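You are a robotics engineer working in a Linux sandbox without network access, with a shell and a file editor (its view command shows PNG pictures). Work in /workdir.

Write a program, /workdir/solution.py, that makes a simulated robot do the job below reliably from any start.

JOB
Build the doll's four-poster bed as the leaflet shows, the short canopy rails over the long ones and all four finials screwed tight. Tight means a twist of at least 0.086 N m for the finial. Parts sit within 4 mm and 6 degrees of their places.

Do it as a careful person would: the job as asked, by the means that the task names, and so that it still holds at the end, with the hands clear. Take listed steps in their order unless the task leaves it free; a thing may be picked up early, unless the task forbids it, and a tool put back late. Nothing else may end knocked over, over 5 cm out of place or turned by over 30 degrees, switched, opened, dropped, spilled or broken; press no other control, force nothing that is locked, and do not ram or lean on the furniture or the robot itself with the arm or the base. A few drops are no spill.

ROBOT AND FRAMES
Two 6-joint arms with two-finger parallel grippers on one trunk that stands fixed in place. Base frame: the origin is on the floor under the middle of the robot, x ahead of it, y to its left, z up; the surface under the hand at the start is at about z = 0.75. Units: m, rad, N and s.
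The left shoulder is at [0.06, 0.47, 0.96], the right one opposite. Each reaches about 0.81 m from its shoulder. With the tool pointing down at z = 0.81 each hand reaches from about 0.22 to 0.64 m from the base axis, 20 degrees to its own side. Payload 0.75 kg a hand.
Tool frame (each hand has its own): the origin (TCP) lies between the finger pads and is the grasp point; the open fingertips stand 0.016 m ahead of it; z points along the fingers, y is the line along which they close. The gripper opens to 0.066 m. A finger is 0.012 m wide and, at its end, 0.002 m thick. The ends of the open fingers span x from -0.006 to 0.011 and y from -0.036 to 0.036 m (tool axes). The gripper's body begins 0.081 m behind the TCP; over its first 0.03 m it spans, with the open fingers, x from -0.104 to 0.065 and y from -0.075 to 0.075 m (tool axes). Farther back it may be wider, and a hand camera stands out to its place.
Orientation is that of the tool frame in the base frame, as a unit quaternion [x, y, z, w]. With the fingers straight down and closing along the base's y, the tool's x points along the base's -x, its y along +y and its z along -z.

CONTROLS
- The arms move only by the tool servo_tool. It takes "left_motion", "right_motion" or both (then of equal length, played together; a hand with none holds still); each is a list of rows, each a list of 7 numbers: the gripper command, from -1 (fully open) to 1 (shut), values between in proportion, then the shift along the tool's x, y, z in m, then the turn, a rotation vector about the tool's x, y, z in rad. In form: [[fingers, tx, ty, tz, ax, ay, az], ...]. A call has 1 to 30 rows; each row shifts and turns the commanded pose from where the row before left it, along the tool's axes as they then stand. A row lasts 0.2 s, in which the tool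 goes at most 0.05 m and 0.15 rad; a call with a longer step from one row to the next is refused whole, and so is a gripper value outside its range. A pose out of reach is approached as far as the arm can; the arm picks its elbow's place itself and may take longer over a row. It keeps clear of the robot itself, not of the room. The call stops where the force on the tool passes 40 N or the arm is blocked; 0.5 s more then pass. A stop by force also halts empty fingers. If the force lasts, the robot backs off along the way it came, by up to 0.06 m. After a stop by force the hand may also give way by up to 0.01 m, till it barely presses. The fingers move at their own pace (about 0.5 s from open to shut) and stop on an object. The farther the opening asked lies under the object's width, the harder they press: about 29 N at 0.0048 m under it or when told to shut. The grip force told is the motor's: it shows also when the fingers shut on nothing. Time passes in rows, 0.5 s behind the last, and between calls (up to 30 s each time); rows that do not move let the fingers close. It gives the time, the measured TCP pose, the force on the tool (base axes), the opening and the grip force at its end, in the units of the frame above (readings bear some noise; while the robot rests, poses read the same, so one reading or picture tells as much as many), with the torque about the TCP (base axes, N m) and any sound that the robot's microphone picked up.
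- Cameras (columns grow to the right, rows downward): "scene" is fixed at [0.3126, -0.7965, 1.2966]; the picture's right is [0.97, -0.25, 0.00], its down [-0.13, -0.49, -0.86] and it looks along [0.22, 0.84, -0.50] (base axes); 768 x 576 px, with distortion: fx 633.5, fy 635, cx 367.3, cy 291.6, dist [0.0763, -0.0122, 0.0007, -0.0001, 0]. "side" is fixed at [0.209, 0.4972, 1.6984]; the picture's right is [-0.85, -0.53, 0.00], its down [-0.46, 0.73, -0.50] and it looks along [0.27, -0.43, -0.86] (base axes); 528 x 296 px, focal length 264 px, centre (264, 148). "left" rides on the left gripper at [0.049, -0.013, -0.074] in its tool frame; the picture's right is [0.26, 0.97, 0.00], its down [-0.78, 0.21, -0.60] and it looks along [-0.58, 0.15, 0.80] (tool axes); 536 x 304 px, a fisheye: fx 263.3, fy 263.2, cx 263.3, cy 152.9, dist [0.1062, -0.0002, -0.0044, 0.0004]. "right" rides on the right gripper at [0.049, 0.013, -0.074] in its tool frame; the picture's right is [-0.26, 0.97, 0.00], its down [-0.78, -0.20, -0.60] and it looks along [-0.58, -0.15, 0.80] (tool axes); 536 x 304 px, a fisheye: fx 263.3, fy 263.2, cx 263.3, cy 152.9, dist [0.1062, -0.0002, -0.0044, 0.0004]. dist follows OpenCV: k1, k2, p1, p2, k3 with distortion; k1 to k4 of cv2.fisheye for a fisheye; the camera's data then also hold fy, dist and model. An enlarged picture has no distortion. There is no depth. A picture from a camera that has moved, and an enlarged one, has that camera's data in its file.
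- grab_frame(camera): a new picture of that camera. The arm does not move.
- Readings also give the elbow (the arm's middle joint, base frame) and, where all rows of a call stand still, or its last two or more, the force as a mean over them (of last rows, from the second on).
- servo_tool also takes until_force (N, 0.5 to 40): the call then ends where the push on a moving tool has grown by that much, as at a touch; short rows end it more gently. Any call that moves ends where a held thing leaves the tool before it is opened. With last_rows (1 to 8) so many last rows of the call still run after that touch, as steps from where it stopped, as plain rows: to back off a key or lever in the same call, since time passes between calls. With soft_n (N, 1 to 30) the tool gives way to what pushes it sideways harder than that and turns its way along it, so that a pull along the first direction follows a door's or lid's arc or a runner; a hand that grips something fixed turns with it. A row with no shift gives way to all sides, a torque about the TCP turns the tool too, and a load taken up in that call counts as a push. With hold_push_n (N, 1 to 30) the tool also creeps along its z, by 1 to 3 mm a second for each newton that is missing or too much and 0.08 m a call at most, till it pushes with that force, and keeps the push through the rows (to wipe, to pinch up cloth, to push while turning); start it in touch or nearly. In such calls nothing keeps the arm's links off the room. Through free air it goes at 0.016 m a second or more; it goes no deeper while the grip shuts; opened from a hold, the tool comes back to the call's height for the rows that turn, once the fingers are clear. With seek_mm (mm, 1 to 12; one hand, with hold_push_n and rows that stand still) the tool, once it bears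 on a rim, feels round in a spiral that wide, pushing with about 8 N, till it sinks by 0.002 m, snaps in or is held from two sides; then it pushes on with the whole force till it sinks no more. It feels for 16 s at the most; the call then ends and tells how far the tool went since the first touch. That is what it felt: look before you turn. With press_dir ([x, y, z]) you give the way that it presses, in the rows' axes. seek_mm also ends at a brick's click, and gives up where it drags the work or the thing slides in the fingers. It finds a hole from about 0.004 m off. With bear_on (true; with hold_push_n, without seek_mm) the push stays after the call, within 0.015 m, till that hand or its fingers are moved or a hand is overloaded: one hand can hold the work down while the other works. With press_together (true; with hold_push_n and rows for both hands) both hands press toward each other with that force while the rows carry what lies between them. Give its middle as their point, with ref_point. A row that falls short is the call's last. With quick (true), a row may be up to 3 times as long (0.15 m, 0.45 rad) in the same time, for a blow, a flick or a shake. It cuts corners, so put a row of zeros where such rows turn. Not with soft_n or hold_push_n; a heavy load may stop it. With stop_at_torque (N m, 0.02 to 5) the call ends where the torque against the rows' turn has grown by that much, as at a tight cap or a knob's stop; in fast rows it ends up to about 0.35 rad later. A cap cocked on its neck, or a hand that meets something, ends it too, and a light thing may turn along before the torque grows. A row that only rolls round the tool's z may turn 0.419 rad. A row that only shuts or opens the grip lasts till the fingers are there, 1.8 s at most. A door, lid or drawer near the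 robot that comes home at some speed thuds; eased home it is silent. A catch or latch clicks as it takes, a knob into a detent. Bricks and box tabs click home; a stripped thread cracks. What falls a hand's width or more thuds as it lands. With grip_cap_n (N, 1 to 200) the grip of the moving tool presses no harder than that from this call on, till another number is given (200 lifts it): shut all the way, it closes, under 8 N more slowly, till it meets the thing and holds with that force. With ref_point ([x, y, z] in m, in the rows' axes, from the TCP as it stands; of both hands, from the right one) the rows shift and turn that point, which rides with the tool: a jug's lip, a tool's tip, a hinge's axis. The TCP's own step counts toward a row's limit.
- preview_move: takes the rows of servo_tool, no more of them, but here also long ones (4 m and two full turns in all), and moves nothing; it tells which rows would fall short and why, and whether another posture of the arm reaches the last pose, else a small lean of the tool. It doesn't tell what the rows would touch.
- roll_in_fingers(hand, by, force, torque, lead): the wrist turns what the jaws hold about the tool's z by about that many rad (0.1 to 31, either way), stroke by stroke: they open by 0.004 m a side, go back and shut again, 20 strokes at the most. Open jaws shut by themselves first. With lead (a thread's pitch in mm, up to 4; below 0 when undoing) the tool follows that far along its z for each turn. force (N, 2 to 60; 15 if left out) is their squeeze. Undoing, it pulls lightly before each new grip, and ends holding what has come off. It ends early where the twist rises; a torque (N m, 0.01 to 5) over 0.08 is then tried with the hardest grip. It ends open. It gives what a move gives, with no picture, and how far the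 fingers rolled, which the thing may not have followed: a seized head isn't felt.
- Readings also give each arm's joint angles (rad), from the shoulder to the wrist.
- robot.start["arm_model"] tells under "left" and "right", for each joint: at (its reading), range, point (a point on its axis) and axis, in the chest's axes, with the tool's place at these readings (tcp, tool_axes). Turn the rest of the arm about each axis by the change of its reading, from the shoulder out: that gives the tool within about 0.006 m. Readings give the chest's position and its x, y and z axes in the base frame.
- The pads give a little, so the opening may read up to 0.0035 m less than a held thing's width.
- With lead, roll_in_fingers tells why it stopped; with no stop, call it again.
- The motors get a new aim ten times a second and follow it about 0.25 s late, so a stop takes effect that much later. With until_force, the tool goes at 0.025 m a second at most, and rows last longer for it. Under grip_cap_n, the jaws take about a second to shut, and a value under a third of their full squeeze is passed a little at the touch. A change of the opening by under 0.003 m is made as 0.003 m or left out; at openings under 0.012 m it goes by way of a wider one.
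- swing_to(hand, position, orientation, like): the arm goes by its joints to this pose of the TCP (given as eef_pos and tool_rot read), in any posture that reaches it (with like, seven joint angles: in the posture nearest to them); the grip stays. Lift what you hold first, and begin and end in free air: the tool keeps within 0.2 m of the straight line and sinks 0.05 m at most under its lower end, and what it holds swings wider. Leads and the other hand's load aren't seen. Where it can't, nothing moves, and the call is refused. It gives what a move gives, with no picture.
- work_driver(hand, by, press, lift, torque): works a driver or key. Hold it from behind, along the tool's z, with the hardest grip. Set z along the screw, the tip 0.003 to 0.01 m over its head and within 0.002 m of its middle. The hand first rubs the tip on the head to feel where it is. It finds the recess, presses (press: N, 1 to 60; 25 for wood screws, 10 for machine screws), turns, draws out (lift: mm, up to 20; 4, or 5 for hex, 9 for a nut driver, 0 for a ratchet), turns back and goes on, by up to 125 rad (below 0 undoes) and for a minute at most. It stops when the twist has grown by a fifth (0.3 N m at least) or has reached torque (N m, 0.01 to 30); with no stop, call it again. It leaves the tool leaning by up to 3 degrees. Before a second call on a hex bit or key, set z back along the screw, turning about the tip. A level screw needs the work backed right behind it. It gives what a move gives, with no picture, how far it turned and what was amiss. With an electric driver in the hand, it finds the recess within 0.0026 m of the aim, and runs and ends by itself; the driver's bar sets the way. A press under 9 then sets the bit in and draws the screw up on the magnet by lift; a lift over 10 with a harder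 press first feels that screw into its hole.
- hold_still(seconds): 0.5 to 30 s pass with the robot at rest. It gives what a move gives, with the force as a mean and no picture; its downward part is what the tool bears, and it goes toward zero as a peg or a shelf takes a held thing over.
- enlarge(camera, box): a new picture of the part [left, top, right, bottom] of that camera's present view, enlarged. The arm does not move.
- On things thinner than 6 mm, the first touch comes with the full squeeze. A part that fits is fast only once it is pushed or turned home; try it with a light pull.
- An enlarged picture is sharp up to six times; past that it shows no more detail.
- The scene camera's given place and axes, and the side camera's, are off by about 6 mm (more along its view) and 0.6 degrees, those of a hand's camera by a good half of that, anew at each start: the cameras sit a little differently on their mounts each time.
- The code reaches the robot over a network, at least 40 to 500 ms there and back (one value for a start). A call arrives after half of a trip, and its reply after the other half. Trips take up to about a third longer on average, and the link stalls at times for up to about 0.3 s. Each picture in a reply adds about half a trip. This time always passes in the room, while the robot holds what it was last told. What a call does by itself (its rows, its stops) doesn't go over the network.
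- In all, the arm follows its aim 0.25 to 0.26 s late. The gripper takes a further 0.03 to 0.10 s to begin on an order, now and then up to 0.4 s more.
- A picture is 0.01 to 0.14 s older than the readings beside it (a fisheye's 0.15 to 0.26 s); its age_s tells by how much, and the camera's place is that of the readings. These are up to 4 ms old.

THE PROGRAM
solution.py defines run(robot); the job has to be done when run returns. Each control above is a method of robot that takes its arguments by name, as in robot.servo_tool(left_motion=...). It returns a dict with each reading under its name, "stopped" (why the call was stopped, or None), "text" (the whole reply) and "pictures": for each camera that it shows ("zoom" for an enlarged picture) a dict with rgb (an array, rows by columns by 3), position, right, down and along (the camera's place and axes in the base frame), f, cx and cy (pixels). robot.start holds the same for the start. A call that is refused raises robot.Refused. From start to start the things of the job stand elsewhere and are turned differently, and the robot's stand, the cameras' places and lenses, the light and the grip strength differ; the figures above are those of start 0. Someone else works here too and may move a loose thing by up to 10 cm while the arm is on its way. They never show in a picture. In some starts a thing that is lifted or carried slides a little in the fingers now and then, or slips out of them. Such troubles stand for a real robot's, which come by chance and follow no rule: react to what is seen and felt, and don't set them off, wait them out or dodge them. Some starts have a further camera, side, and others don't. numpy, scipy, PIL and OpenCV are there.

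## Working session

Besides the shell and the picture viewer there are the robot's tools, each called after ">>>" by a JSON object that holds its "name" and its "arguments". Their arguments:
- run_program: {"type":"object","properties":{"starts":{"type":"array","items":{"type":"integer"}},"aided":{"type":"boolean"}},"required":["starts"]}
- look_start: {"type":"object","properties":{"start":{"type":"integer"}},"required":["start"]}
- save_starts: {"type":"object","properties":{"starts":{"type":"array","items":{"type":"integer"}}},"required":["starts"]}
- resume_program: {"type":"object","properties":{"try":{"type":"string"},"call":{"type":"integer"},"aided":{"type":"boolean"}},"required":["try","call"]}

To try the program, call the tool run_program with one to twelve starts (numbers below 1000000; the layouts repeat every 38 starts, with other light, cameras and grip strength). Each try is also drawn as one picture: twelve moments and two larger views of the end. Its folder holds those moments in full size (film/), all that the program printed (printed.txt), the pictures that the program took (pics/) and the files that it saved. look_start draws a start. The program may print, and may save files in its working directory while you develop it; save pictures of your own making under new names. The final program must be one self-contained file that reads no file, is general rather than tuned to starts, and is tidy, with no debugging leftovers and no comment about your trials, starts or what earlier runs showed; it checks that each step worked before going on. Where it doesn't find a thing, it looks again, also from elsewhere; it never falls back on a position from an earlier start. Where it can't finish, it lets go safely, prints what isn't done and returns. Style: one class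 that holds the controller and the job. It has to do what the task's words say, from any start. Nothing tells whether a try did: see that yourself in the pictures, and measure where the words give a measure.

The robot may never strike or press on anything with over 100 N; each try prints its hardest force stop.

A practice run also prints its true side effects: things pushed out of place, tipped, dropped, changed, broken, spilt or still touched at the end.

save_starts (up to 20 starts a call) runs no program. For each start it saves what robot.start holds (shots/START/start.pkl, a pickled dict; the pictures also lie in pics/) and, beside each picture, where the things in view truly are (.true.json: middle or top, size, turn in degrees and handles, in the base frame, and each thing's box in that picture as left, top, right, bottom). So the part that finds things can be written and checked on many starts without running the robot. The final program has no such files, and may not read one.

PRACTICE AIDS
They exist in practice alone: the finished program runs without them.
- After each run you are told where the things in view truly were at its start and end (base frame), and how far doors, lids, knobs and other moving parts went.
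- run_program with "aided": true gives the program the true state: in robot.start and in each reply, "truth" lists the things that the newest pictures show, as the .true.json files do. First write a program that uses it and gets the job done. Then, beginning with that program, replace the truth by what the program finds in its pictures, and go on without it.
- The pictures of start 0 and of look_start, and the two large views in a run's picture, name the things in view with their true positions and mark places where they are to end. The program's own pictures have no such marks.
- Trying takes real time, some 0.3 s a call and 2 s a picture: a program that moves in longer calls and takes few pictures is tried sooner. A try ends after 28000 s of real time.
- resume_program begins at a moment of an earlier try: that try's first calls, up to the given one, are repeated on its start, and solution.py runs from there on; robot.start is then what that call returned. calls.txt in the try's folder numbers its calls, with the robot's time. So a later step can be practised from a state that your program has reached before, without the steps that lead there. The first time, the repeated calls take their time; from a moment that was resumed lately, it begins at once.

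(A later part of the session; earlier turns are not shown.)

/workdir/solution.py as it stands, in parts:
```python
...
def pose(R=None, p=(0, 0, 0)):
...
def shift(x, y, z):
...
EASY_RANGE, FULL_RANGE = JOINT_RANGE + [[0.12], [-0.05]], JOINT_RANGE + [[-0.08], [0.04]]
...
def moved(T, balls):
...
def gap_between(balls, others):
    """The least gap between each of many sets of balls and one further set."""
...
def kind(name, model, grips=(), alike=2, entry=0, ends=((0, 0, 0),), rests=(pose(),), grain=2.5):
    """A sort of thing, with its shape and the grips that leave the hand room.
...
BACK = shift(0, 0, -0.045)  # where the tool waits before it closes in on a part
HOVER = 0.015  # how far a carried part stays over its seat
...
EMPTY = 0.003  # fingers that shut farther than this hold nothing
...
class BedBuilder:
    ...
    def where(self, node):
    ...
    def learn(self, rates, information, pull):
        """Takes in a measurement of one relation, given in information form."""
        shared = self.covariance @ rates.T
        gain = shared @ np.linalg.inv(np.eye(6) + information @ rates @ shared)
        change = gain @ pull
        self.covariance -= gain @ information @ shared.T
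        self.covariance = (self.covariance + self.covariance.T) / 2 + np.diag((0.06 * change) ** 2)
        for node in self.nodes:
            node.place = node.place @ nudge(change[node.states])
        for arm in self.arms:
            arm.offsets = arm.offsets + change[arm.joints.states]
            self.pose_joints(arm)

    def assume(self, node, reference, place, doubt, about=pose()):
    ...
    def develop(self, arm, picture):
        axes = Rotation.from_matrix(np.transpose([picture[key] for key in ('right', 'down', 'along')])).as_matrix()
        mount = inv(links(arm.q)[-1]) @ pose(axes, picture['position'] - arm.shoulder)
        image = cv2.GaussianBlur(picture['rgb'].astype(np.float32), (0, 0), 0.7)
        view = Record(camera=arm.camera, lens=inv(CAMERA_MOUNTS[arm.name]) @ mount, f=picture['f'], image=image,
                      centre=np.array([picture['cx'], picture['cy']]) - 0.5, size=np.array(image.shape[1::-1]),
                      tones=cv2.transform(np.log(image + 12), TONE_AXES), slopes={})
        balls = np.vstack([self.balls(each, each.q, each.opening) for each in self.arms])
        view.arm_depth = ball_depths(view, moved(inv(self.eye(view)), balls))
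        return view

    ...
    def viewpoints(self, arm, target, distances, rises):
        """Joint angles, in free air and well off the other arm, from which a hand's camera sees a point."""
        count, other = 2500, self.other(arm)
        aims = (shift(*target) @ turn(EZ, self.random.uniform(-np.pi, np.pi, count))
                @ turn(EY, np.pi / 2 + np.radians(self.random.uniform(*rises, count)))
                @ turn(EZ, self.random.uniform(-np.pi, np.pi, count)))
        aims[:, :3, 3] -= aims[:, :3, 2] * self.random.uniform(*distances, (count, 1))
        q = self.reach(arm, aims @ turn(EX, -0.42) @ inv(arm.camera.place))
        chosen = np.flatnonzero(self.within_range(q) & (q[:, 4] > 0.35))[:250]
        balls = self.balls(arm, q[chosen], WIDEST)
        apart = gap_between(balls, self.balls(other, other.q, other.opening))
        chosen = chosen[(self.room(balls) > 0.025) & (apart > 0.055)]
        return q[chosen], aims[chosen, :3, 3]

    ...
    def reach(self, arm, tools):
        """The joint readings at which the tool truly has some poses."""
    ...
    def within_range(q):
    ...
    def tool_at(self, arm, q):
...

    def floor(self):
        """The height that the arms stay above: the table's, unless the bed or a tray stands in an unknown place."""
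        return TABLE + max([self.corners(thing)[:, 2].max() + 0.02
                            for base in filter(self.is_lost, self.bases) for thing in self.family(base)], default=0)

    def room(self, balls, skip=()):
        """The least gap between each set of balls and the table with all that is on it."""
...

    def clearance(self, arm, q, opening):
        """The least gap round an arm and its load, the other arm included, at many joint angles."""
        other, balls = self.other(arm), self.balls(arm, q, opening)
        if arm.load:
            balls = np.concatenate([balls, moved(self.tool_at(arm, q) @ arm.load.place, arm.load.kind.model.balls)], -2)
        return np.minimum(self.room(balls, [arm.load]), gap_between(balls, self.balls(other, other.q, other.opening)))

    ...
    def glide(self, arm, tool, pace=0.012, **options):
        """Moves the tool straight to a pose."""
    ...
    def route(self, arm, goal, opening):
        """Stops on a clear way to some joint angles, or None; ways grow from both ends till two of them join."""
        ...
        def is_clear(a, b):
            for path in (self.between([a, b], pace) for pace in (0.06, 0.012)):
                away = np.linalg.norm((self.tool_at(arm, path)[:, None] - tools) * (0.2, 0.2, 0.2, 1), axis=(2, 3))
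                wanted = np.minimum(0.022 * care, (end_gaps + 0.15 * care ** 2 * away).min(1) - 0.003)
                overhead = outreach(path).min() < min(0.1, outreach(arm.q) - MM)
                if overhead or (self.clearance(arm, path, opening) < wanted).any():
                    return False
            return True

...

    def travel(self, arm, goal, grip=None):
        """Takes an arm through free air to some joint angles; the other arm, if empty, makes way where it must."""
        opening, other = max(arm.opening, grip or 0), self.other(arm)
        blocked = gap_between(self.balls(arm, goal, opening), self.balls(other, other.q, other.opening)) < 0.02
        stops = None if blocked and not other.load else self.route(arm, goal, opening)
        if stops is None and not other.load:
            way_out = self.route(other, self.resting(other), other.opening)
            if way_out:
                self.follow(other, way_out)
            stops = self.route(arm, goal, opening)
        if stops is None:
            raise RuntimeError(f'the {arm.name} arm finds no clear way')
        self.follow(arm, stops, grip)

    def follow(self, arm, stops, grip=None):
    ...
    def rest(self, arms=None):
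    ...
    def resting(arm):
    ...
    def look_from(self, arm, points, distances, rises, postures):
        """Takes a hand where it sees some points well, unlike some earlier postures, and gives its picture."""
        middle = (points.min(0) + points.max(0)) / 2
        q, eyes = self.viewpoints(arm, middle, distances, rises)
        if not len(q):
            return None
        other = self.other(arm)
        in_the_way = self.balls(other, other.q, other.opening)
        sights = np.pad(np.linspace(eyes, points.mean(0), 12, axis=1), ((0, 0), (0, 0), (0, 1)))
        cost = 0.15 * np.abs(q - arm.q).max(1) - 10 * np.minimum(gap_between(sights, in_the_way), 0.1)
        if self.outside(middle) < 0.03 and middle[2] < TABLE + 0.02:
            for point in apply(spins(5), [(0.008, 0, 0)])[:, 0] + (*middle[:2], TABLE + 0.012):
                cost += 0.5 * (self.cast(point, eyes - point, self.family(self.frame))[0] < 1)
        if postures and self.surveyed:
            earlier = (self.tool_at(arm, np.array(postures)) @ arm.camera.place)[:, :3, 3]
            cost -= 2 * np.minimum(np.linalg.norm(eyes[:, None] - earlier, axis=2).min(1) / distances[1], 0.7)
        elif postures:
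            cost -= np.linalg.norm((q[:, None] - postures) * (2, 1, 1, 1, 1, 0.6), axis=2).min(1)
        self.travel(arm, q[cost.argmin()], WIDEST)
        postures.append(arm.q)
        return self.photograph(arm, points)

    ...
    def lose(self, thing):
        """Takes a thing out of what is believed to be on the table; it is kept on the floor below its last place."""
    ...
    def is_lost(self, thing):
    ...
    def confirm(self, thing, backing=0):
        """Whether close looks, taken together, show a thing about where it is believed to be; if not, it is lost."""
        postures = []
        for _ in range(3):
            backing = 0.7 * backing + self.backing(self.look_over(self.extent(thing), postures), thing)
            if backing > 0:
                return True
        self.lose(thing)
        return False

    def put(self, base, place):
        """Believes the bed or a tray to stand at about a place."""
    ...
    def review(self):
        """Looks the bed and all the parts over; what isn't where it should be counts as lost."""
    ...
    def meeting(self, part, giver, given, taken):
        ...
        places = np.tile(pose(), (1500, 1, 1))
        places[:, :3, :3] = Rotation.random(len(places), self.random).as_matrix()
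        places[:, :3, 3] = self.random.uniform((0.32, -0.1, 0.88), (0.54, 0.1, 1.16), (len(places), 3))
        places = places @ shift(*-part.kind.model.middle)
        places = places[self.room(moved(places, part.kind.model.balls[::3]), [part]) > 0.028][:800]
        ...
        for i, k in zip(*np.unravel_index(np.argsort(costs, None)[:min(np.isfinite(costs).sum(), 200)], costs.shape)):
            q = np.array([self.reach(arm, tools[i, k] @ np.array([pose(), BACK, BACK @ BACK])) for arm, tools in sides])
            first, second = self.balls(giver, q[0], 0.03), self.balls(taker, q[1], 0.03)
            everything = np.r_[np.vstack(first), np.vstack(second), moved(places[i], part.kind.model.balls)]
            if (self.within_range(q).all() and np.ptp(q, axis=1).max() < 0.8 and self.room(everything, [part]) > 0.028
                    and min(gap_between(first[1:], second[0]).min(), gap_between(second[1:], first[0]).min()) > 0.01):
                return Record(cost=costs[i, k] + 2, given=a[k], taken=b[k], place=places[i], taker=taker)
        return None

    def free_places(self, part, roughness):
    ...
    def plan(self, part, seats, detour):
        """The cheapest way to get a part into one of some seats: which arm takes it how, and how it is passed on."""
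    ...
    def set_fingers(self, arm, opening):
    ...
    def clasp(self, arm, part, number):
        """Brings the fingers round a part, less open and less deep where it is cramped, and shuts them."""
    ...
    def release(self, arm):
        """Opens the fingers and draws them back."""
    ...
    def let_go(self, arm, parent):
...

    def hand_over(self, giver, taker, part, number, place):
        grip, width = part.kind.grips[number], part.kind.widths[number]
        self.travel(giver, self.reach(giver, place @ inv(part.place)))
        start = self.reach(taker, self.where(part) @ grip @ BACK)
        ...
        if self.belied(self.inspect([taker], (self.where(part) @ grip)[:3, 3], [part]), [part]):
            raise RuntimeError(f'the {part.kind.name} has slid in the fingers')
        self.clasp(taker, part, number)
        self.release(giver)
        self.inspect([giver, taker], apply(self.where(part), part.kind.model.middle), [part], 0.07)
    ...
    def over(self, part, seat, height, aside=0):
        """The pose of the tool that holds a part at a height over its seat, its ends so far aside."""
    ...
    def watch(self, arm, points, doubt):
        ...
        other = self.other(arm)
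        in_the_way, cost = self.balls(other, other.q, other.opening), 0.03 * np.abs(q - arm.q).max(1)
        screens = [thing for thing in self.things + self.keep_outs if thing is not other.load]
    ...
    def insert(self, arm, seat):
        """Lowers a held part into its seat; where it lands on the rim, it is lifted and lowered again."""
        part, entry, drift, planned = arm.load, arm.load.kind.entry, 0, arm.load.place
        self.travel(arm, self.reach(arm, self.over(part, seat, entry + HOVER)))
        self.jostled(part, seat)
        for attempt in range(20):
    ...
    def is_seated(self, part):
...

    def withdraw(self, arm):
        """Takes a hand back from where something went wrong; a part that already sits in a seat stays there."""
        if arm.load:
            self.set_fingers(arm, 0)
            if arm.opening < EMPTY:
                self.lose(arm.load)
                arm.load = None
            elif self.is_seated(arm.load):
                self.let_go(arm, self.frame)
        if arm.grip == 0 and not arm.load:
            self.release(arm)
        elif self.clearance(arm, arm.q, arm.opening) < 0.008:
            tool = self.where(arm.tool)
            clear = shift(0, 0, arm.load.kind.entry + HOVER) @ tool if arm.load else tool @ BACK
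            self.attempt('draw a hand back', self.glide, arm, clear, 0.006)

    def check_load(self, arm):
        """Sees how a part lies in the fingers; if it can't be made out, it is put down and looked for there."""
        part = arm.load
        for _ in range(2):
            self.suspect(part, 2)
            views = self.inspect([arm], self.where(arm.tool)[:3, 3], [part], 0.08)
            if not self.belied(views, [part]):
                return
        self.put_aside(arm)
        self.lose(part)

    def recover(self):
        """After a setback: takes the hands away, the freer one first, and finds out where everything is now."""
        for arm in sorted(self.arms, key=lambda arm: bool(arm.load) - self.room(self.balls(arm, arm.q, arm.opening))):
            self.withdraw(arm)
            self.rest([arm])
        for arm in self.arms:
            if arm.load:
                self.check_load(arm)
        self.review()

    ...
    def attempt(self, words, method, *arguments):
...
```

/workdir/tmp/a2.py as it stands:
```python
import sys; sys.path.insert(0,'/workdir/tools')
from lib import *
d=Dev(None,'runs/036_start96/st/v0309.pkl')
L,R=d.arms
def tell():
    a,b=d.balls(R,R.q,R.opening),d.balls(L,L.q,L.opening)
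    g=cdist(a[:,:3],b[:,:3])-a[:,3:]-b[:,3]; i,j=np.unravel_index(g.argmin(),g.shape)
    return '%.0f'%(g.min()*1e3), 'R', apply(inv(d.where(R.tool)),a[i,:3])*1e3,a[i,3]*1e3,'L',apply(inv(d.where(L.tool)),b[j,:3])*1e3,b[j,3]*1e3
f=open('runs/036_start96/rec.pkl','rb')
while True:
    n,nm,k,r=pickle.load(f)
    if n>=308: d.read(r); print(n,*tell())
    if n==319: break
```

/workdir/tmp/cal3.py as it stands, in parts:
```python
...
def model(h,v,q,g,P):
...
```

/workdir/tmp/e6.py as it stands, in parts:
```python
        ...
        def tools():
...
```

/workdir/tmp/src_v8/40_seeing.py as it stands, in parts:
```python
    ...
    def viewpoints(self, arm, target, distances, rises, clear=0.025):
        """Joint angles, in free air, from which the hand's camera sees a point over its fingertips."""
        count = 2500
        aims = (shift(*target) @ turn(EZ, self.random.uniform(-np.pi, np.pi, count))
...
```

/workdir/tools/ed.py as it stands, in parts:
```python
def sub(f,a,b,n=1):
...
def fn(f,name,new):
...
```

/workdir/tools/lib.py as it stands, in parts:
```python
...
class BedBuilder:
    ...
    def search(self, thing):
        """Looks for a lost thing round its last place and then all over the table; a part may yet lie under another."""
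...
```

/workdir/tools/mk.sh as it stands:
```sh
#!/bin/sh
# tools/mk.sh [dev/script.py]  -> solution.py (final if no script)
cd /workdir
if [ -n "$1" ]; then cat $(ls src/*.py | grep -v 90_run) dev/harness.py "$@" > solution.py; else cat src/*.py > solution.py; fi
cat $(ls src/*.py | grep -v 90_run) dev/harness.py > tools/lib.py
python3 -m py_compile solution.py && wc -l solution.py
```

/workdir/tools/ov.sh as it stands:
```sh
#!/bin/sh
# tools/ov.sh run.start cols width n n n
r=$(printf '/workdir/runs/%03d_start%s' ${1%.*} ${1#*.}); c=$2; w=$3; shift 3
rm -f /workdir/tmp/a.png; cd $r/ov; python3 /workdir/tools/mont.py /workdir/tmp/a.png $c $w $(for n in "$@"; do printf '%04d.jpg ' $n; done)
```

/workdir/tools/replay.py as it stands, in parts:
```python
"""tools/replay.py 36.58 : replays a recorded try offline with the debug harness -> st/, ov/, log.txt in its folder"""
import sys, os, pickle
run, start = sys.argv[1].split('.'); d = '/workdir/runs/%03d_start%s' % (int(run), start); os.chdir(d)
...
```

View /workdir/tmp/a.png

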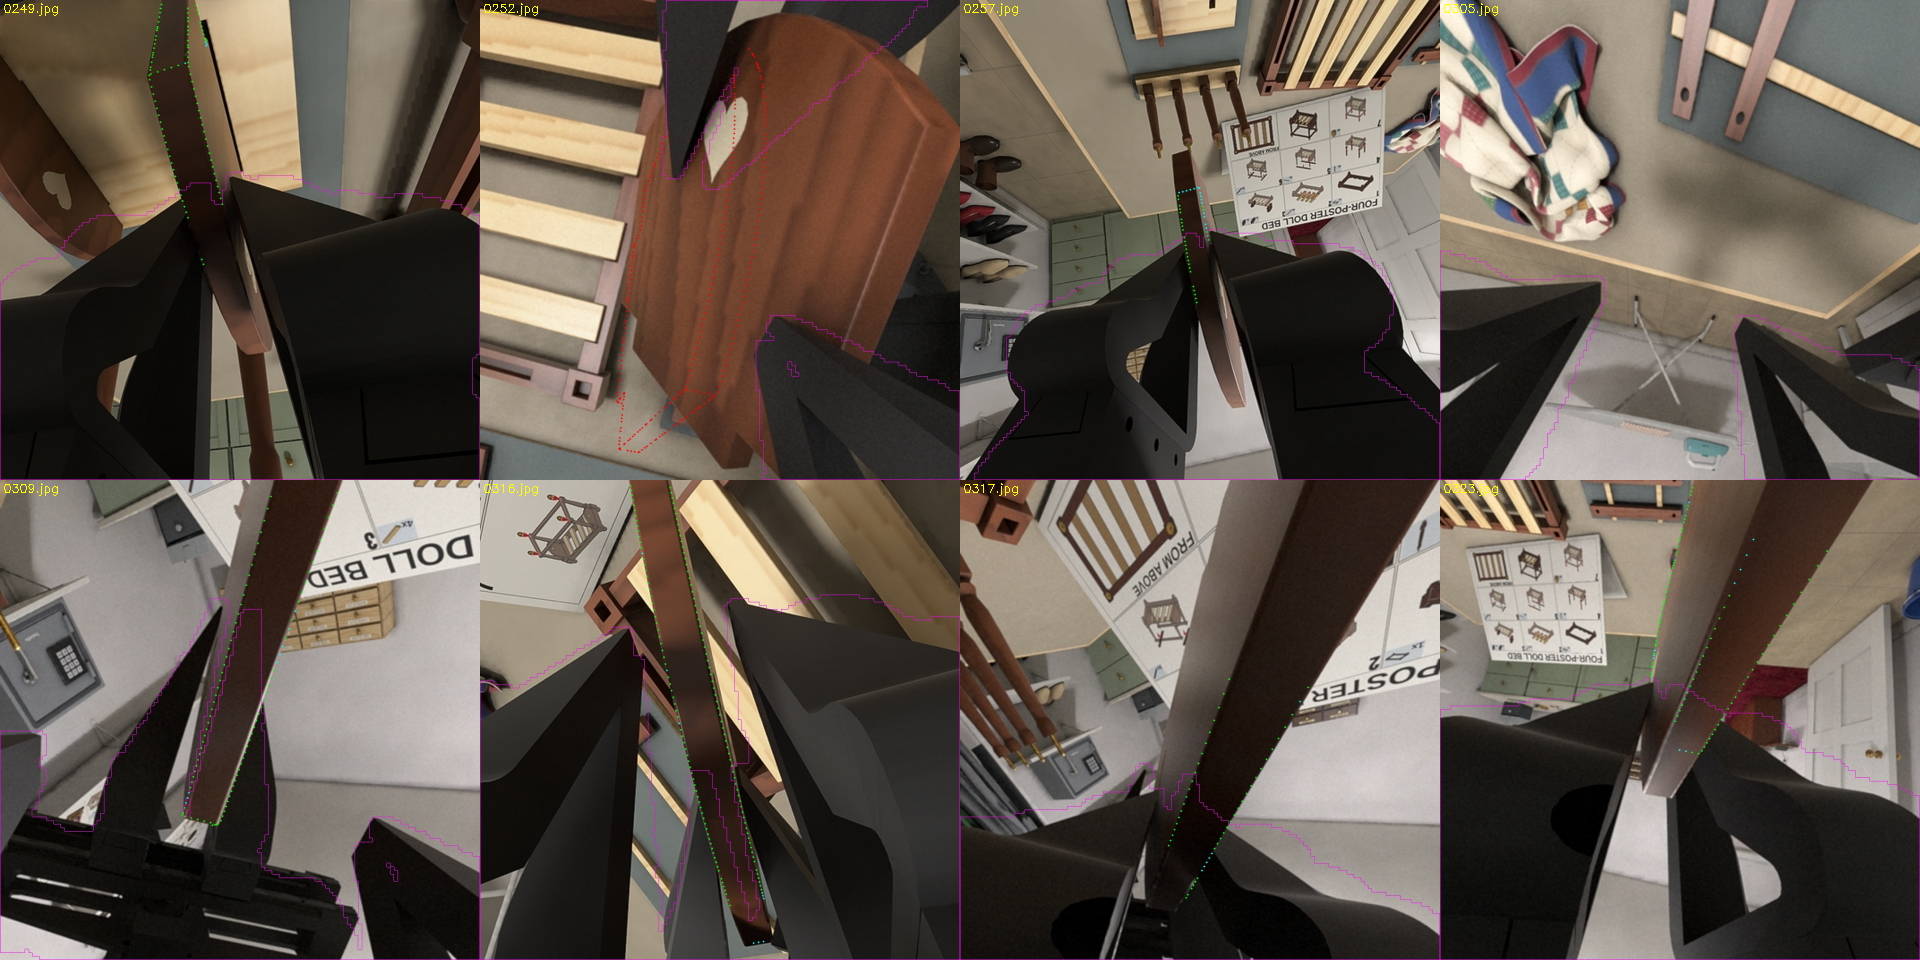

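```bash
cd /workdir && sed -i "s/if n>=308: d.read/if n>=308 and nm!='enlarge': d.read/" tmp/a2.py && python3 tmp/a2.py; cat tmp/r59.txt | tail -4; (python3 tools/replay.py 36.58 > tmp/r58.txt 2>&1; python3 tools/replay.py 36.95 > tmp/r95.txt 2>&1 ; python3 tools/replay.py 36.63 > tmp/r63.txt 2>&1 ) > /dev/null 2>&1 &
cd /workdir; (python3 tools/replay.py 36.94 > tmp/r94.txt 2>&1; python3 tools/replay.py 36.97 > tmp/r97.txt 2>&1 ) > /dev/null 2>&1 &
cd /workdir; grep -vE "trk |see |REJ|LOST|refit|stops so|lower|stroke" runs/036_start96/log.txt | grep -E "fini|MISH" | cut -c1-200 | head -60; tools/ov.sh 36.96 4 480 267 269 271 273 275 277
```

```text
308 44 R [ -99.   10. -110.] 16.0 L [-24.  -42.9 -50. ] 10.5
310 18 R [ -99.  -10. -110.] 16.0 L [-24.   20.2 -50. ] 10.5
311 4 R [-14.  -10.3 -23.7] 7.046274448711181 L [ 0.5 12.  14.7] 2.0
312 3 R [ -99.   10. -110.] 16.0 L [ -82.2  -10.  -115.3] 16.0
313 3 R [ -99.   10. -110.] 16.0 L [ -82.2  -10.  -115.3] 16.0
314 3 R [ -99.   10. -110.] 16.0 L [ -82.2  -10.  -115.3] 16.0
315 -3 R [ -99.   10. -110.] 16.0 L [ -99.  -10. -110.] 16.0
318 -3 R [ -99.   10. -110.] 16.0 L [ -99.  -10. -110.] 16.0
319 6 R [ -99.  -10. -110.] 16.0 L [ -99.   10. -110.] 16.0
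#64 === STEP fi26 task01 find a finial cpu 28 04:20:12
#70 FOUND finial 26 [ 282.3 -383.3  760.4] up [-95.4   9.1 -28.6]
#74 FOUND finial 27 [ 353.2 -258.2  768.4] up [-90.9  41.6  -3.2]
#78 FOUND finial 28 [ 371.2 -353.2  768.1] up [-99.8   4.7  -3.7]
#82 FOUND finial 29 [ 344.  -439.8  770.4] up [  0.2  -0.5 100. ]
#252 MISHAP RuntimeError('the headboard has slid in the fingers') install/install/fetch/hand_over/hand_over
#273 LOSE finial 29 [ 344.5 -439.6  757.5]
#273 === STEP fi29 task09 find a finial cpu 114 04:21:40
#275 notfound finial 29 [ 344.5 -439.5   13. ] up [  0.   0. 100.]
#277 notfound finial 29 [ 344.5 -439.5   13. ] up [  0.   0. 100.]
#318 MISHAP RuntimeError('the right arm fell short: stopped in row 2 (right hand): the force on the tool passed its limit at 40 N (the readings are from after the stop) (hand on the other arm); the co
#723 === STEP 14 task23 fit a finial cpu 306 04:24:55
#763 === STEP 15 task24 fit a finial cpu 322 04:25:14
#787 === STEP 16 task25 fit a finial cpu 333 04:25:27
#814 === STEP 17 task26 fit a finial cpu 340 04:25:35
#814 MISHAP RuntimeError('no finial is to be seen') install/install
#822 === STEP fi29 task28 find a finial cpu 344 04:25:39
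#828 FOUND finial 29 [ 343.7 -440.4  770.4] up [ -0.6   0.8 100. ]
#828 === STEP 17 task29 fit a finial cpu 348 04:25:43
#856 === STEP ti26 task30 tighten a finial cpu 359 04:25:57
#934 === STEP ti27 task31 tighten a finial cpu 372 04:26:11
#1026 === STEP ti28 task32 tighten a finial cpu 398 04:26:38
#1172 === STEP ti29 task33 tighten a finial cpu 414 04:26:58
#1243 === STEP ch task34 check the finished bed cpu 422 04:27:07
#1249 26 finial [472.7  87.5 987.1] [ -0.    0.1 -96. ] rel [-134.7  -79.6  224.    -0.7    0.3   -0. ]
#1249 27 finial [ 603.4 -196.9  986.9] [  0.  -0. -96.] rel [134.6  80.  223.8   0.8  -0.1   0. ]
#1249 28 finial [631.4  71.1 987.2] [ -0.   0. -96.] rel [-134.8   79.9  224.2   -0.3    0.1    0. ]
#1249 29 finial [ 444.8 -179.8  987. ] [  0.   -0.1 -96. ] rel [134.2 -79.5 223.9   1.1  -0.4   0. ]
```

View /workdir/tmp/a.png

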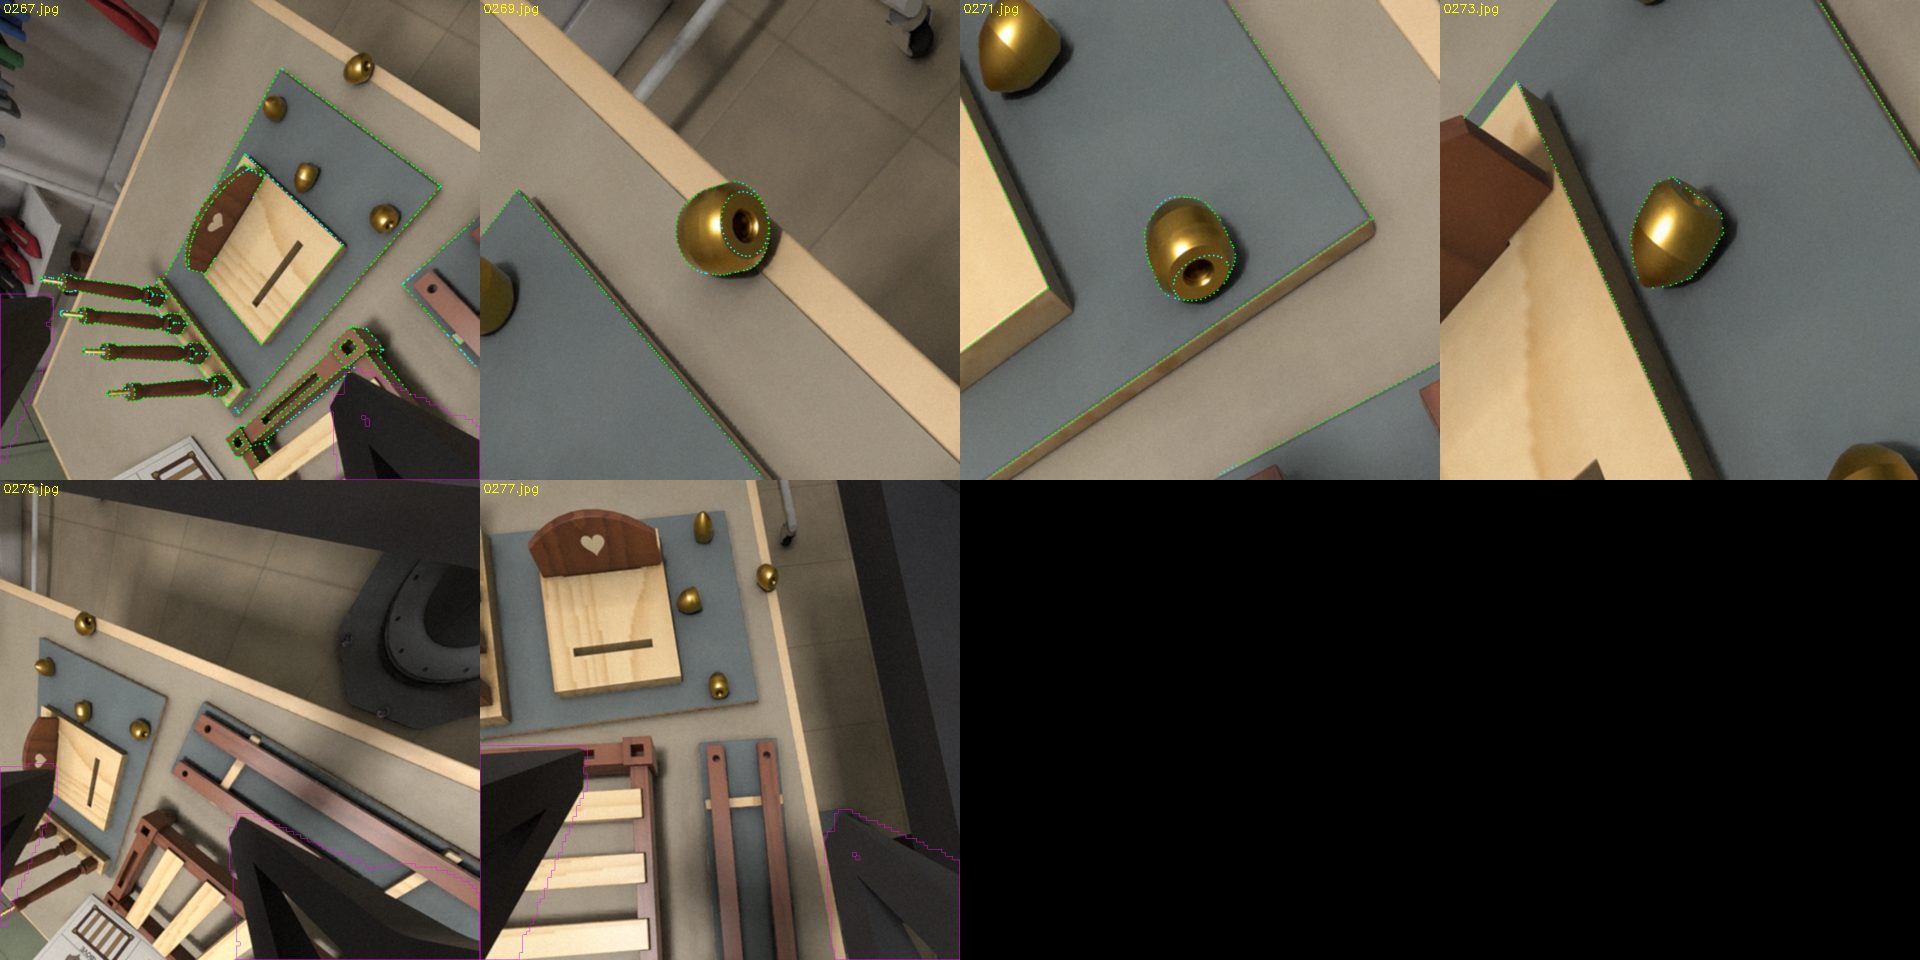

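```bash
cd /workdir && for f in runs/0[23]*/log.txt; do grep -A1 -E " over (left|right)" $f | grep -E "trk|LOST" | sed "s|^|${f:5:12} |"; done | python3 -c "
import sys,re,collections
import numpy as np
D=collections.defaultdict(list)
for l in sys.stdin:
    m=re.search(r'(trk|LOST) ([a-z ]+) \d+ .*\[(.*)\]',l); v=np.array(m[3].split(),float); a=np.linalg.norm(v[3:]) if m[1]=='trk' else 999
    D[m[2]].append((round(a),l[:12]))
for k,v in D.items(): v.sort(); print(k,len(v),'median',v[len(v)//2][0],v[-8:])
"; grep -E "trk" runs/036_start96/log.txt | python3 -c "
import sys,re
import numpy as np
for l in sys.stdin:
    m=re.search(r'\[(.*)\]',l); v=np.array(m[1].split(),float)
    if np.linalg.norm(v[3:])>60: print(l[:150].rstrip())
"
```

```text
headboard 34 median 11 [(19, '030_start76/'), (20, '029_start54/'), (26, '029_start52/'), (27, '031_start87/'), (28, '030_start77/'), (34, '032_start92/'), (129, '036_start96/'), (999, '036_start96/')]
post 28 median 9 [(16, '031_start83/'), (18, '022_start17/'), (19, '029_start52/'), (19, '030_start81/'), (21, '022_start5/l'), (25, '022_start2/l'), (25, '031_start84/'), (73, '031_start86/')]
short rail 25 median 10 [(18, '022_start17/'), (19, '031_start86/'), (20, '029_start56/'), (28, '032_start88/'), (41, '029_start54/'), (42, '032_start91/'), (52, '030_start80/'), (63, '031_start83/')]
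slat 43 median 6 [(12, '030_start78/'), (18, '031_start87/'), (19, '032_start89/'), (19, '032_start92/'), (20, '022_start2/l'), (24, '029_start54/'), (27, '022_start17/'), (104, '029_start54/')]
long rail 9 median 10 [(7, '032_start93/'), (9, '022_start2/l'), (9, '024_start0/l'), (10, '029_start55/'), (12, '036_start59/'), (16, '024_start1/l'), (27, '030_start76/'), (36, '024_start10/')]
#257    trk headboard 20 q0.78 r257:44/0.78 h3 [ -0.3  15.6  28.5 416.8  -0.2 -21.7] 0.78 0.61 0.66
#273    trk finial 28 q0.86 l273:55/0.86 h3 [  -0.    -2.3    2.5 -182.6    5.8   -6.5] 0.54 0.74 0.86
#309    trk headboard 20 q0.84 l309:96/0.84 h3 [ -0.2  -5.3  -0.6 127.8  -9.4  15.6] 0.19 0.19 0.84
#317    trk headboard 20 q0.86 r316:149/0.87 l317:51/0.83 h4 [ -0.5  -2.8  -2.7 115.2  17.3   9. ] 0.72 0.71 0.73 0.86
#339    trk finial 28 q0.91 r339:69/0.91 h3 [  0.3  -1.   -0.5 176.9  50.2   5.5] 0.70 0.91 0.86
```

```bash
cd /workdir && python3 - <<'E'
import sys; sys.path.insert(0,'tools')
from ed import *
fn('50','clearance','''
    def laden(self, arm, q, opening):
        """Balls that fill an arm, its hand and its load."""
        load = [moved(self.tool_at(arm, q) @ arm.load.place, arm.load.kind.model.balls)] if arm.load else []
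        return np.concatenate([self.balls(arm, q, opening)] + load, -2)

    def clearance(self, arm, q, opening):
        """The least gap round an arm and its load, the other arm included, at many joint angles."""
        balls = self.laden(arm, q, opening)
        return np.minimum(self.room(balls, [arm.load]), gap_between(balls, self.body(self.other(arm))))
''')
sub('50','''    def floor(self):''','''    def body(self, arm):
        return self.balls(arm, arm.q, arm.opening)

    def floor(self):''')
sub('50','''                overhead = outreach''','''                wanted = np.maximum(wanted, np.minimum(end_gaps + 0.3 * away, 0).min(1) - 0.003)
                overhead = outreach''')
fn('50','travel','''
    def travel(self, arm, goal, grip=None):
        """Takes an arm through free air to some joint angles; the other arm, if open, makes way where it must."""
        opening, other = max(arm.opening, grip or 0), self.other(arm)
        blocked = gap_between(self.laden(arm, goal, opening), self.body(other)) < 0.02
        stops = None if blocked and other.grip else self.route(arm, goal, opening)
        if stops is None and other.grip and (way_out := self.route(other, self.resting(other), other.opening)):
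            self.follow(other, way_out)
            stops = self.route(arm, goal, opening)
        if stops is None:
            raise RuntimeError(f'the {arm.name} arm finds no clear way')
        self.follow(arm, stops, grip)
''')
sub('40','np.vstack([self.balls(each, each.q, each.opening) for each in self.arms])','np.vstack([self.body(each) for each in self.arms])')
sub('40','count, other = 2500, self.other(arm)','count = 2500')
sub('40','''        apart = gap_between(balls, self.balls(other, other.q, other.opening))
        chosen = chosen[(self.room(balls) > 0.025) & (apart > 0.055)]''','''        chosen = chosen[(self.room(balls) > 0.025) & (gap_between(balls, self.body(self.other(arm))) > 0.055)]''')
sub('60','''        other = self.other(arm)
        in_the_way = self.balls(other, other.q, other.opening)
''','''        in_the_way = self.body(self.other(arm))
''')
sub('76','self.balls(other, other.q, other.opening), 0.03','self.body(other), 0.03')
sub('60','''        self.lose(thing)
        return False

    def put(''','''        if postures or backing:
            self.lose(thing)
        return not self.is_lost(thing)

    def put(''')
sub('76','''        self.travel(arm, self.reach(arm, self.over(part, seat, entry + HOVER)))
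''','''        if self.room(self.body(self.other(arm)), [part]) < 0.02:  # a hand that is still at the bed could be shut in
            self.rest([self.other(arm)])
        self.travel(arm, self.reach(arm, self.over(part, seat, entry + HOVER)))
''')
sub('70','''            q = np.array([self.reach(arm, tools[i, k] @ np.array([pose(), BACK, BACK @ BACK])) for arm, tools in sides])
            first, second = self.balls(giver, q[0], 0.03), self.balls(taker, q[1], 0.03)
            everything = np.r_[np.vstack(first), np.vstack(second), moved(places[i], part.kind.model.balls)]
            if (self.within_range(q).all() and np.ptp(q, axis=1).max() < 0.8 and self.room(everything, [part]) > 0.028
                    and min(gap_between(first[1:], second[0]).min(), gap_between(second[1:], first[0]).min()) > 0.01):
                return Record(cost=costs[i, k] + 2, given=a[k], taken=b[k], place=places[i], taker=taker)
        return None
''','''            if self.leeway(part, [(arm, tools[i, k]) for arm, tools in sides]) > 0.01:
                return Record(cost=costs[i, k] + 2, given=a[k], taken=b[k], place=places[i], taker=taker)
        return None

    def leeway(self, part, sides):
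        """The room to spare while two hands, given as (arm, tool), take turns to close in on a part and back off."""
        q = np.array([self.reach(arm, tool @ np.array([pose(), BACK, BACK @ BACK])) for arm, tool in sides])
        if (np.clip(q, *FULL_RANGE) != q).any() or np.ptp(q, axis=1).max() > 0.8:
            return -np.inf
        first, second = (self.balls(arm, angles, 0.03) for (arm, _), angles in zip(sides, q))
        gaps = np.minimum(gap_between(first, second[0]), gap_between(second, first[0])) + (0.004, 0, 0)
        return min(*gaps, self.room(np.r_[first, second], [part]).min() - 0.018, 0.008 + self.within_range(q).all())
''')
sub('75','''    def hand_over(self, giver, taker, part, number, place):
''','''    def hand_over(self, giver, taker, part, number, place):
        """Passes a part to the other hand; one that has turned so that the hands would meet is left for a new plan."""
''')
sub('75','''        self.clasp(taker, part, number)
''','''        if self.leeway(part, [(giver, self.where(giver.tool)), (taker, self.where(part) @ grip)]) < 0.004:
            return self.rest([taker])
        self.clasp(taker, part, number)
''')
fn('80','withdraw','''
    def withdraw(self, arm):
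        """Takes a hand away from where something went wrong; a part that already sits in a seat stays there."""
        tool = self.where(arm.tool)
        clear = shift(0, 0, arm.load.kind.entry + HOVER) @ tool if arm.load else tool @ BACK
        here, there = self.clearance(arm, np.array([arm.q, self.reach(arm, clear)]), arm.opening)
        if arm.load and self.is_seated(arm.load):
            self.let_go(arm, self.frame)
        elif not (arm.grip or arm.load):
            self.release(arm)
        elif here < min(there, 0.008):
            self.glide(arm, clear, pace=0.006)
        self.rest([arm])

    def free_hands(self):
        """Feels what the hands still hold and takes them away, the freer one first."""
        for arm in self.arms:
            if arm.load:
                self.set_fingers(arm, 0)
                if arm.opening < EMPTY:
                    self.lose(arm.load)
                    arm.load = None
        for arm in sorted(self.arms, key=lambda arm: bool(arm.load) - self.room(self.body(arm))):
            self.attempt('take a hand away', self.withdraw, arm)
        self.rest()
''')
fn('80','recover','''
    def recover(self):
        """After a setback: frees the hands and finds out where everything is now."""
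        self.free_hands()
        for arm in self.arms:
            if arm.load:
                self.check_load(arm)
        self.review()
''')
sub('80','''            for arm in self.arms:
                self.attempt('withdraw', self.withdraw, arm)
                if arm.load:
''','''            self.attempt('free the hands', self.free_hands)
            for arm in self.arms:
                if arm.load:
''')
E
grep -n "other.q, other.opening\|arm.q, arm.opening" src/*; tools/mk.sh; awk 'length>120' solution.py; tail -n 3 tmp/r58.txt tmp/r94.txt tmp/r95.txt tmp/r97.txt
```

```text
src/30_belief.py:143:            arm.q, arm.opening = q, reply[f'{arm.name}_opening']
src/50_moving.py:23:        return self.balls(arm, arm.q, arm.opening)
2122 solution.py
==> tmp/r58.txt <==

==> tmp/r94.txt <==tail: cannot open 'tmp/r95.txt' for reading: No such file or directory
tail: cannot open 'tmp/r97.txt' for reading: No such file or directory
```

```bash
cd /workdir && python3 - <<'E'
import sys; sys.path.insert(0,'tools')
from ed import *
sub('70',"if (np.clip(q, *FULL_RANGE) != q).any() or np.ptp(q, axis=1)","if not self.within_range(q).all() or np.ptp(q, axis=1)")
sub('70'," - 0.018, 0.008 + self.within_range(q).all())"," - 0.018)")
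E
tools/mk.sh; sleep 200; grep -vE "trk |see |REJ|LOST|refit|stops so" runs/036_start58/log.txt | grep -B14 -A12 MISHAP | cut -c1-330;  grep -vE "trk |see |REJ|LOST|refit|stops so" runs/036_start94/log.txt | grep -B10 -A22 MISHAP | cut -c1-230
```

```text
2122 solution.py
```

```bash
cd /workdir && ps aux --sort=-%cpu | head -6 | cut -c1-200; tail -n 2 runs/036_start58/log.txt runs/036_start94/log.txt runs/036_start59/log.txt| cut -c1-200
```

```text
USER       PID %CPU %MEM    VSZ   RSS TTY      STAT START   TIME COMMAND
root         1  0.7  0.3  66896 13860 ?        S<Ll Jan03   3:43 /process_api --firecracker-init --addr 0.0.0.0:2024 --max-ws-buffer-size 32768 --block-local-connections --log-vsock-port 5002 --contro
==> runs/036_start58/log.txt <==
#536    trk frame 8 q0.76 r536:118/0.76 h7 [ 0.1  0.   0.  -0.  -0.   0. ] 0.76 0.75 0.77 0.77 0.73 0.77 0.75
#536    trk post 22 q0.75 l534:86/0.75 h7 [ 0.2  0.2  0.  -2.1  2.5 -0.1] 0.70 0.75 0.75 0.75 0.77 0.77 0.77

==> runs/036_start94/log.txt <==
#465    trk post 24 q0.78 l464:170/0.77 r465:80/0.79 h1 [ 0.1 -0.   0.  -0.5 -2.7  0.2]
#465 lower 12 [ 0.2 -0.6 22.5] -> [-0.4  0.6 16.3] sd [1.1 1.5 1.4] aside [-0.  -0.5 -0. ]

==> runs/036_start59/log.txt <==
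#862 LOSE frame 8 [524.3  -3.6   0. ]
#862 === STEP fi8 task22 find a frame cpu 881 04:31:15
```

```bash
cd /workdir && kill 10084; sed -i "s/^import sys, os, pickle/import sys, os, pickle; os.environ['OPENBLAS_NUM_THREADS'] = os.environ['OMP_NUM_THREADS'] = '1'/" tools/replay.py; sleep 280; grep -vE "trk |see |REJ|LOST|refit|stops so" runs/036_start58/log.txt | grep -B14 -A12 MISHAP | cut -c1-330;  grep -vE "trk |see |REJ|LOST|refit|stops so" runs/036_start94/log.txt | grep -B10 -A22 MISHAP | cut -c1-230
```

```text
#634 DONE [-0.3 -0.4  0.3  4.1 -0.7  0.5]
#634 === STEP 13 task15 fit a short rail cpu 203 04:35:44
#634 pick left 19 (-32,0,16 t30 w18)
#641 clasp left opening 16.8 of 18.0
#643 over right (28,0,10 t30 w18) [ 466.3   12.  1062. ]
#651 clasp right opening 16.8 of 18.0
#676 lower 11 [-1.3  0.1 22.3 -1.2  0.6 22.4] -> [-0.   0.3 10.6 -0.   0.7 10.4] sd [3.3 1.9 1.5] aside [0.]
#680 lower -3 [-0.   0.3 10.6 -0.   0.7 10.4] -> [-0.7  0.7  0.4 -0.8  0.8 -0. ] sd [4.8 2.4 1.8] aside [0.]
#687 DONE [-1.  -1.2  0.2 10.   1.2 -0.8]
#687 === STEP 14 task16 fit a finial cpu 215 04:35:57
#687 pick right 27 (-10,-3,9 t90 w21)
#693 clasp right opening 19.2 of 21.0
#703 pick left 27 (-8,-2,15 t55 w21)
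#705 TEXT right hand out of reach, approached as far as the arm can: row 1 (row 1: the arm would meet the robot's body; short by 0.011 m and 0.052 rad)
#705 MISHAP RuntimeError('the right arm fell short: out of reach') install/install/fetch/pick/pick/travel/follow/drive/drive/command
#705 === STEP re task17 recover cpu 230 04:36:13
#719 === STEP 14 task18 fit a finial cpu 233 04:36:16
#719 pick left 27 (-8,-2,15 t55 w21)
#727 clasp left opening 19.2 of 21.0
#739 lower -2 [ 1.  -0.5  5.1] -> [ 0.4 -0.1 -0.2] sd [1.7 1.6 0.9] aside [0.]
#742 lower -3 [ 0.4 -0.1 -0.2] -> [ 0.6 -0.  -0.3] sd [1.5 1.5 0.9] aside [0.]
#747 DONE [ 0.1 -0.3 -0.  -2.2 -6.9  2. ]
#747 === STEP 15 task19 fit a finial cpu 243 04:36:27
#747 pick right 28 (5,-5,17 t45 w21)
#754 clasp right opening 19.9 of 21.0
#768 lower -2 [-0.6 -0.8  5.5] -> [-1.5 -2.   1.5] sd [2.1 2.7 1.9] aside [0.]
#773 lower -2 [-0.9 -0.5  8.5] -> [-1.1  0.4 -0.9] sd [2.3 3.1 2.1] aside [ 0.4  0.6 -0. ]
#910 stroke l 14 t45 N6 0.21/20.2 [-134.9   77.1  225.8] bed [521.8 -42.1]
#914 stroke l 14 t45 N6 0.15/20.5 [-135.    77.2  225.6] bed [522.1 -41.8]
#917 stroke l 14 t45 N6 0.24/20.6 [-134.4   77.4  225.4] bed [522.  -41.4]
#920 stroke l 14 t45 N6 0.17/20.6 [-134.2   77.4  225.2] bed [522.  -41.2]
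#923 stroke l 14 t45 N6 0.19/20.4 [-134.    77.4  224.9] bed [521.7 -41.5]
#926 stroke l 14 t45 N6 0.32/20.6 [-134.7   77.4  224.7] bed [521.7 -41. ]
#931 stroke l 14 t45 N6 0.21/19.6 [-131.8   79.5  224.8] bed [522.2 -41.3]
#935 stroke l 14 t45 N6 0.22/20.6 [-132.    79.8  224.6] bed [522.4 -41.4]
#936 TEXT stopped in row 13 (left hand): the held thing left the tool; the commanded pose is now the measured one
#936 stroke l 14 t45 N6 [-132.    79.8  224.6] bed [522.4 -41.4]
#936 MISHAP RuntimeError('the left arm fell short: stopped in row 13 (left hand): the held thing left the tool; the commanded pose is now the measured one') tighten/stroke/stroke/drive/drive/command
#936 === STEP re task21 recover cpu 350 04:38:00
#944 === STEP ti27 task22 tighten a finial cpu 354 04:38:03
#952 stroke r 15 t45 N6 0.17/19.7 [135.   79.9 229.6] yaw 135 bed [527.5 -48.5]
#958 stroke r 15 t45 N6 0.23/20.2 [134.9  80.  229.4] yaw 33 bed [527.5 -48.6]
#961 stroke r 15 t45 N6 0.17/20.5 [134.9  80.  229.2] yaw -71 bed [527.4 -48.3]
#964 stroke r 15 t45 N6 0.18/20.2 [135.4  79.8 228.9] yaw -176 bed [527.5 -48.4]
#967 stroke r 15 t45 N6 0.20/19.8 [135.   80.  228.8] yaw 81 bed [527.5 -48.4]
#971 stroke r 15 t45 N6 0.16/20.5 [135.4  80.  228.4] yaw -23 bed [527.6 -48.3]
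#975 stroke r 15 t45 N6 0.14/20.3 [135.7  79.8 228. ] yaw -128 bed [527.4 -48.3]
#978 stroke r 15 t45 N6 0.18/19.8 [135.5  79.6 227.8] yaw 128 bed [527.3 -48.1]
#982 stroke r 15 t45 N6 0.16/20.4 [135.4  79.7 227.5] yaw 25 bed [527.5 -47.9]
#985 stroke r 15 t45 N6 0.18/20.4 [135.5  79.8 227.2] yaw -80 bed [527.6 -48. ]
#989 stroke r 15 t45 N6 0.17/19.7 [135.5  80.  227. ] yaw 177 bed [527.6 -48.2]
#993 stroke r 15 t45 N6 0.16/20.2 [135.3  79.9 226.8] yaw 75 bed [527.5 -47.8]
#996 stroke r 15 t45 N6 0.17/20.6 [135.4  79.9 226.4] yaw -29 bed [527.7 -47.8]
#999 stroke r 15 t45 N6 0.18/19.9 [135.7  79.7 226.1] yaw -134 bed [527.5 -48.2]
#1003 stroke r 15 t45 N6 0.20/20.2 [135.9  79.8 225.7] yaw 123 bed [527.7 -48.3]
#1006 stroke r 15 t45 N6 0.16/20.5 [135.7  79.8 225.6] yaw 18 bed [527.3 -48.4]
#1010 stroke r 15 t45 N6 0.16/20.2 [135.6  80.  225.4] yaw -87 bed [527.4 -48.2]
#1014 stroke r 15 t45 N6 0.18/19.8 [135.8  79.8 225.1] yaw 171 bed [527.4 -48.5]
#1017 stroke r 15 t45 N6 0.15/20.5 [136.   79.8 224.7] yaw 68 bed [527.4 -48.8]
#1020 stroke r 15 t45 N6 0.22/20.3 [136.2  80.1 224.4] yaw -38 bed [527.4 -48.2]
```

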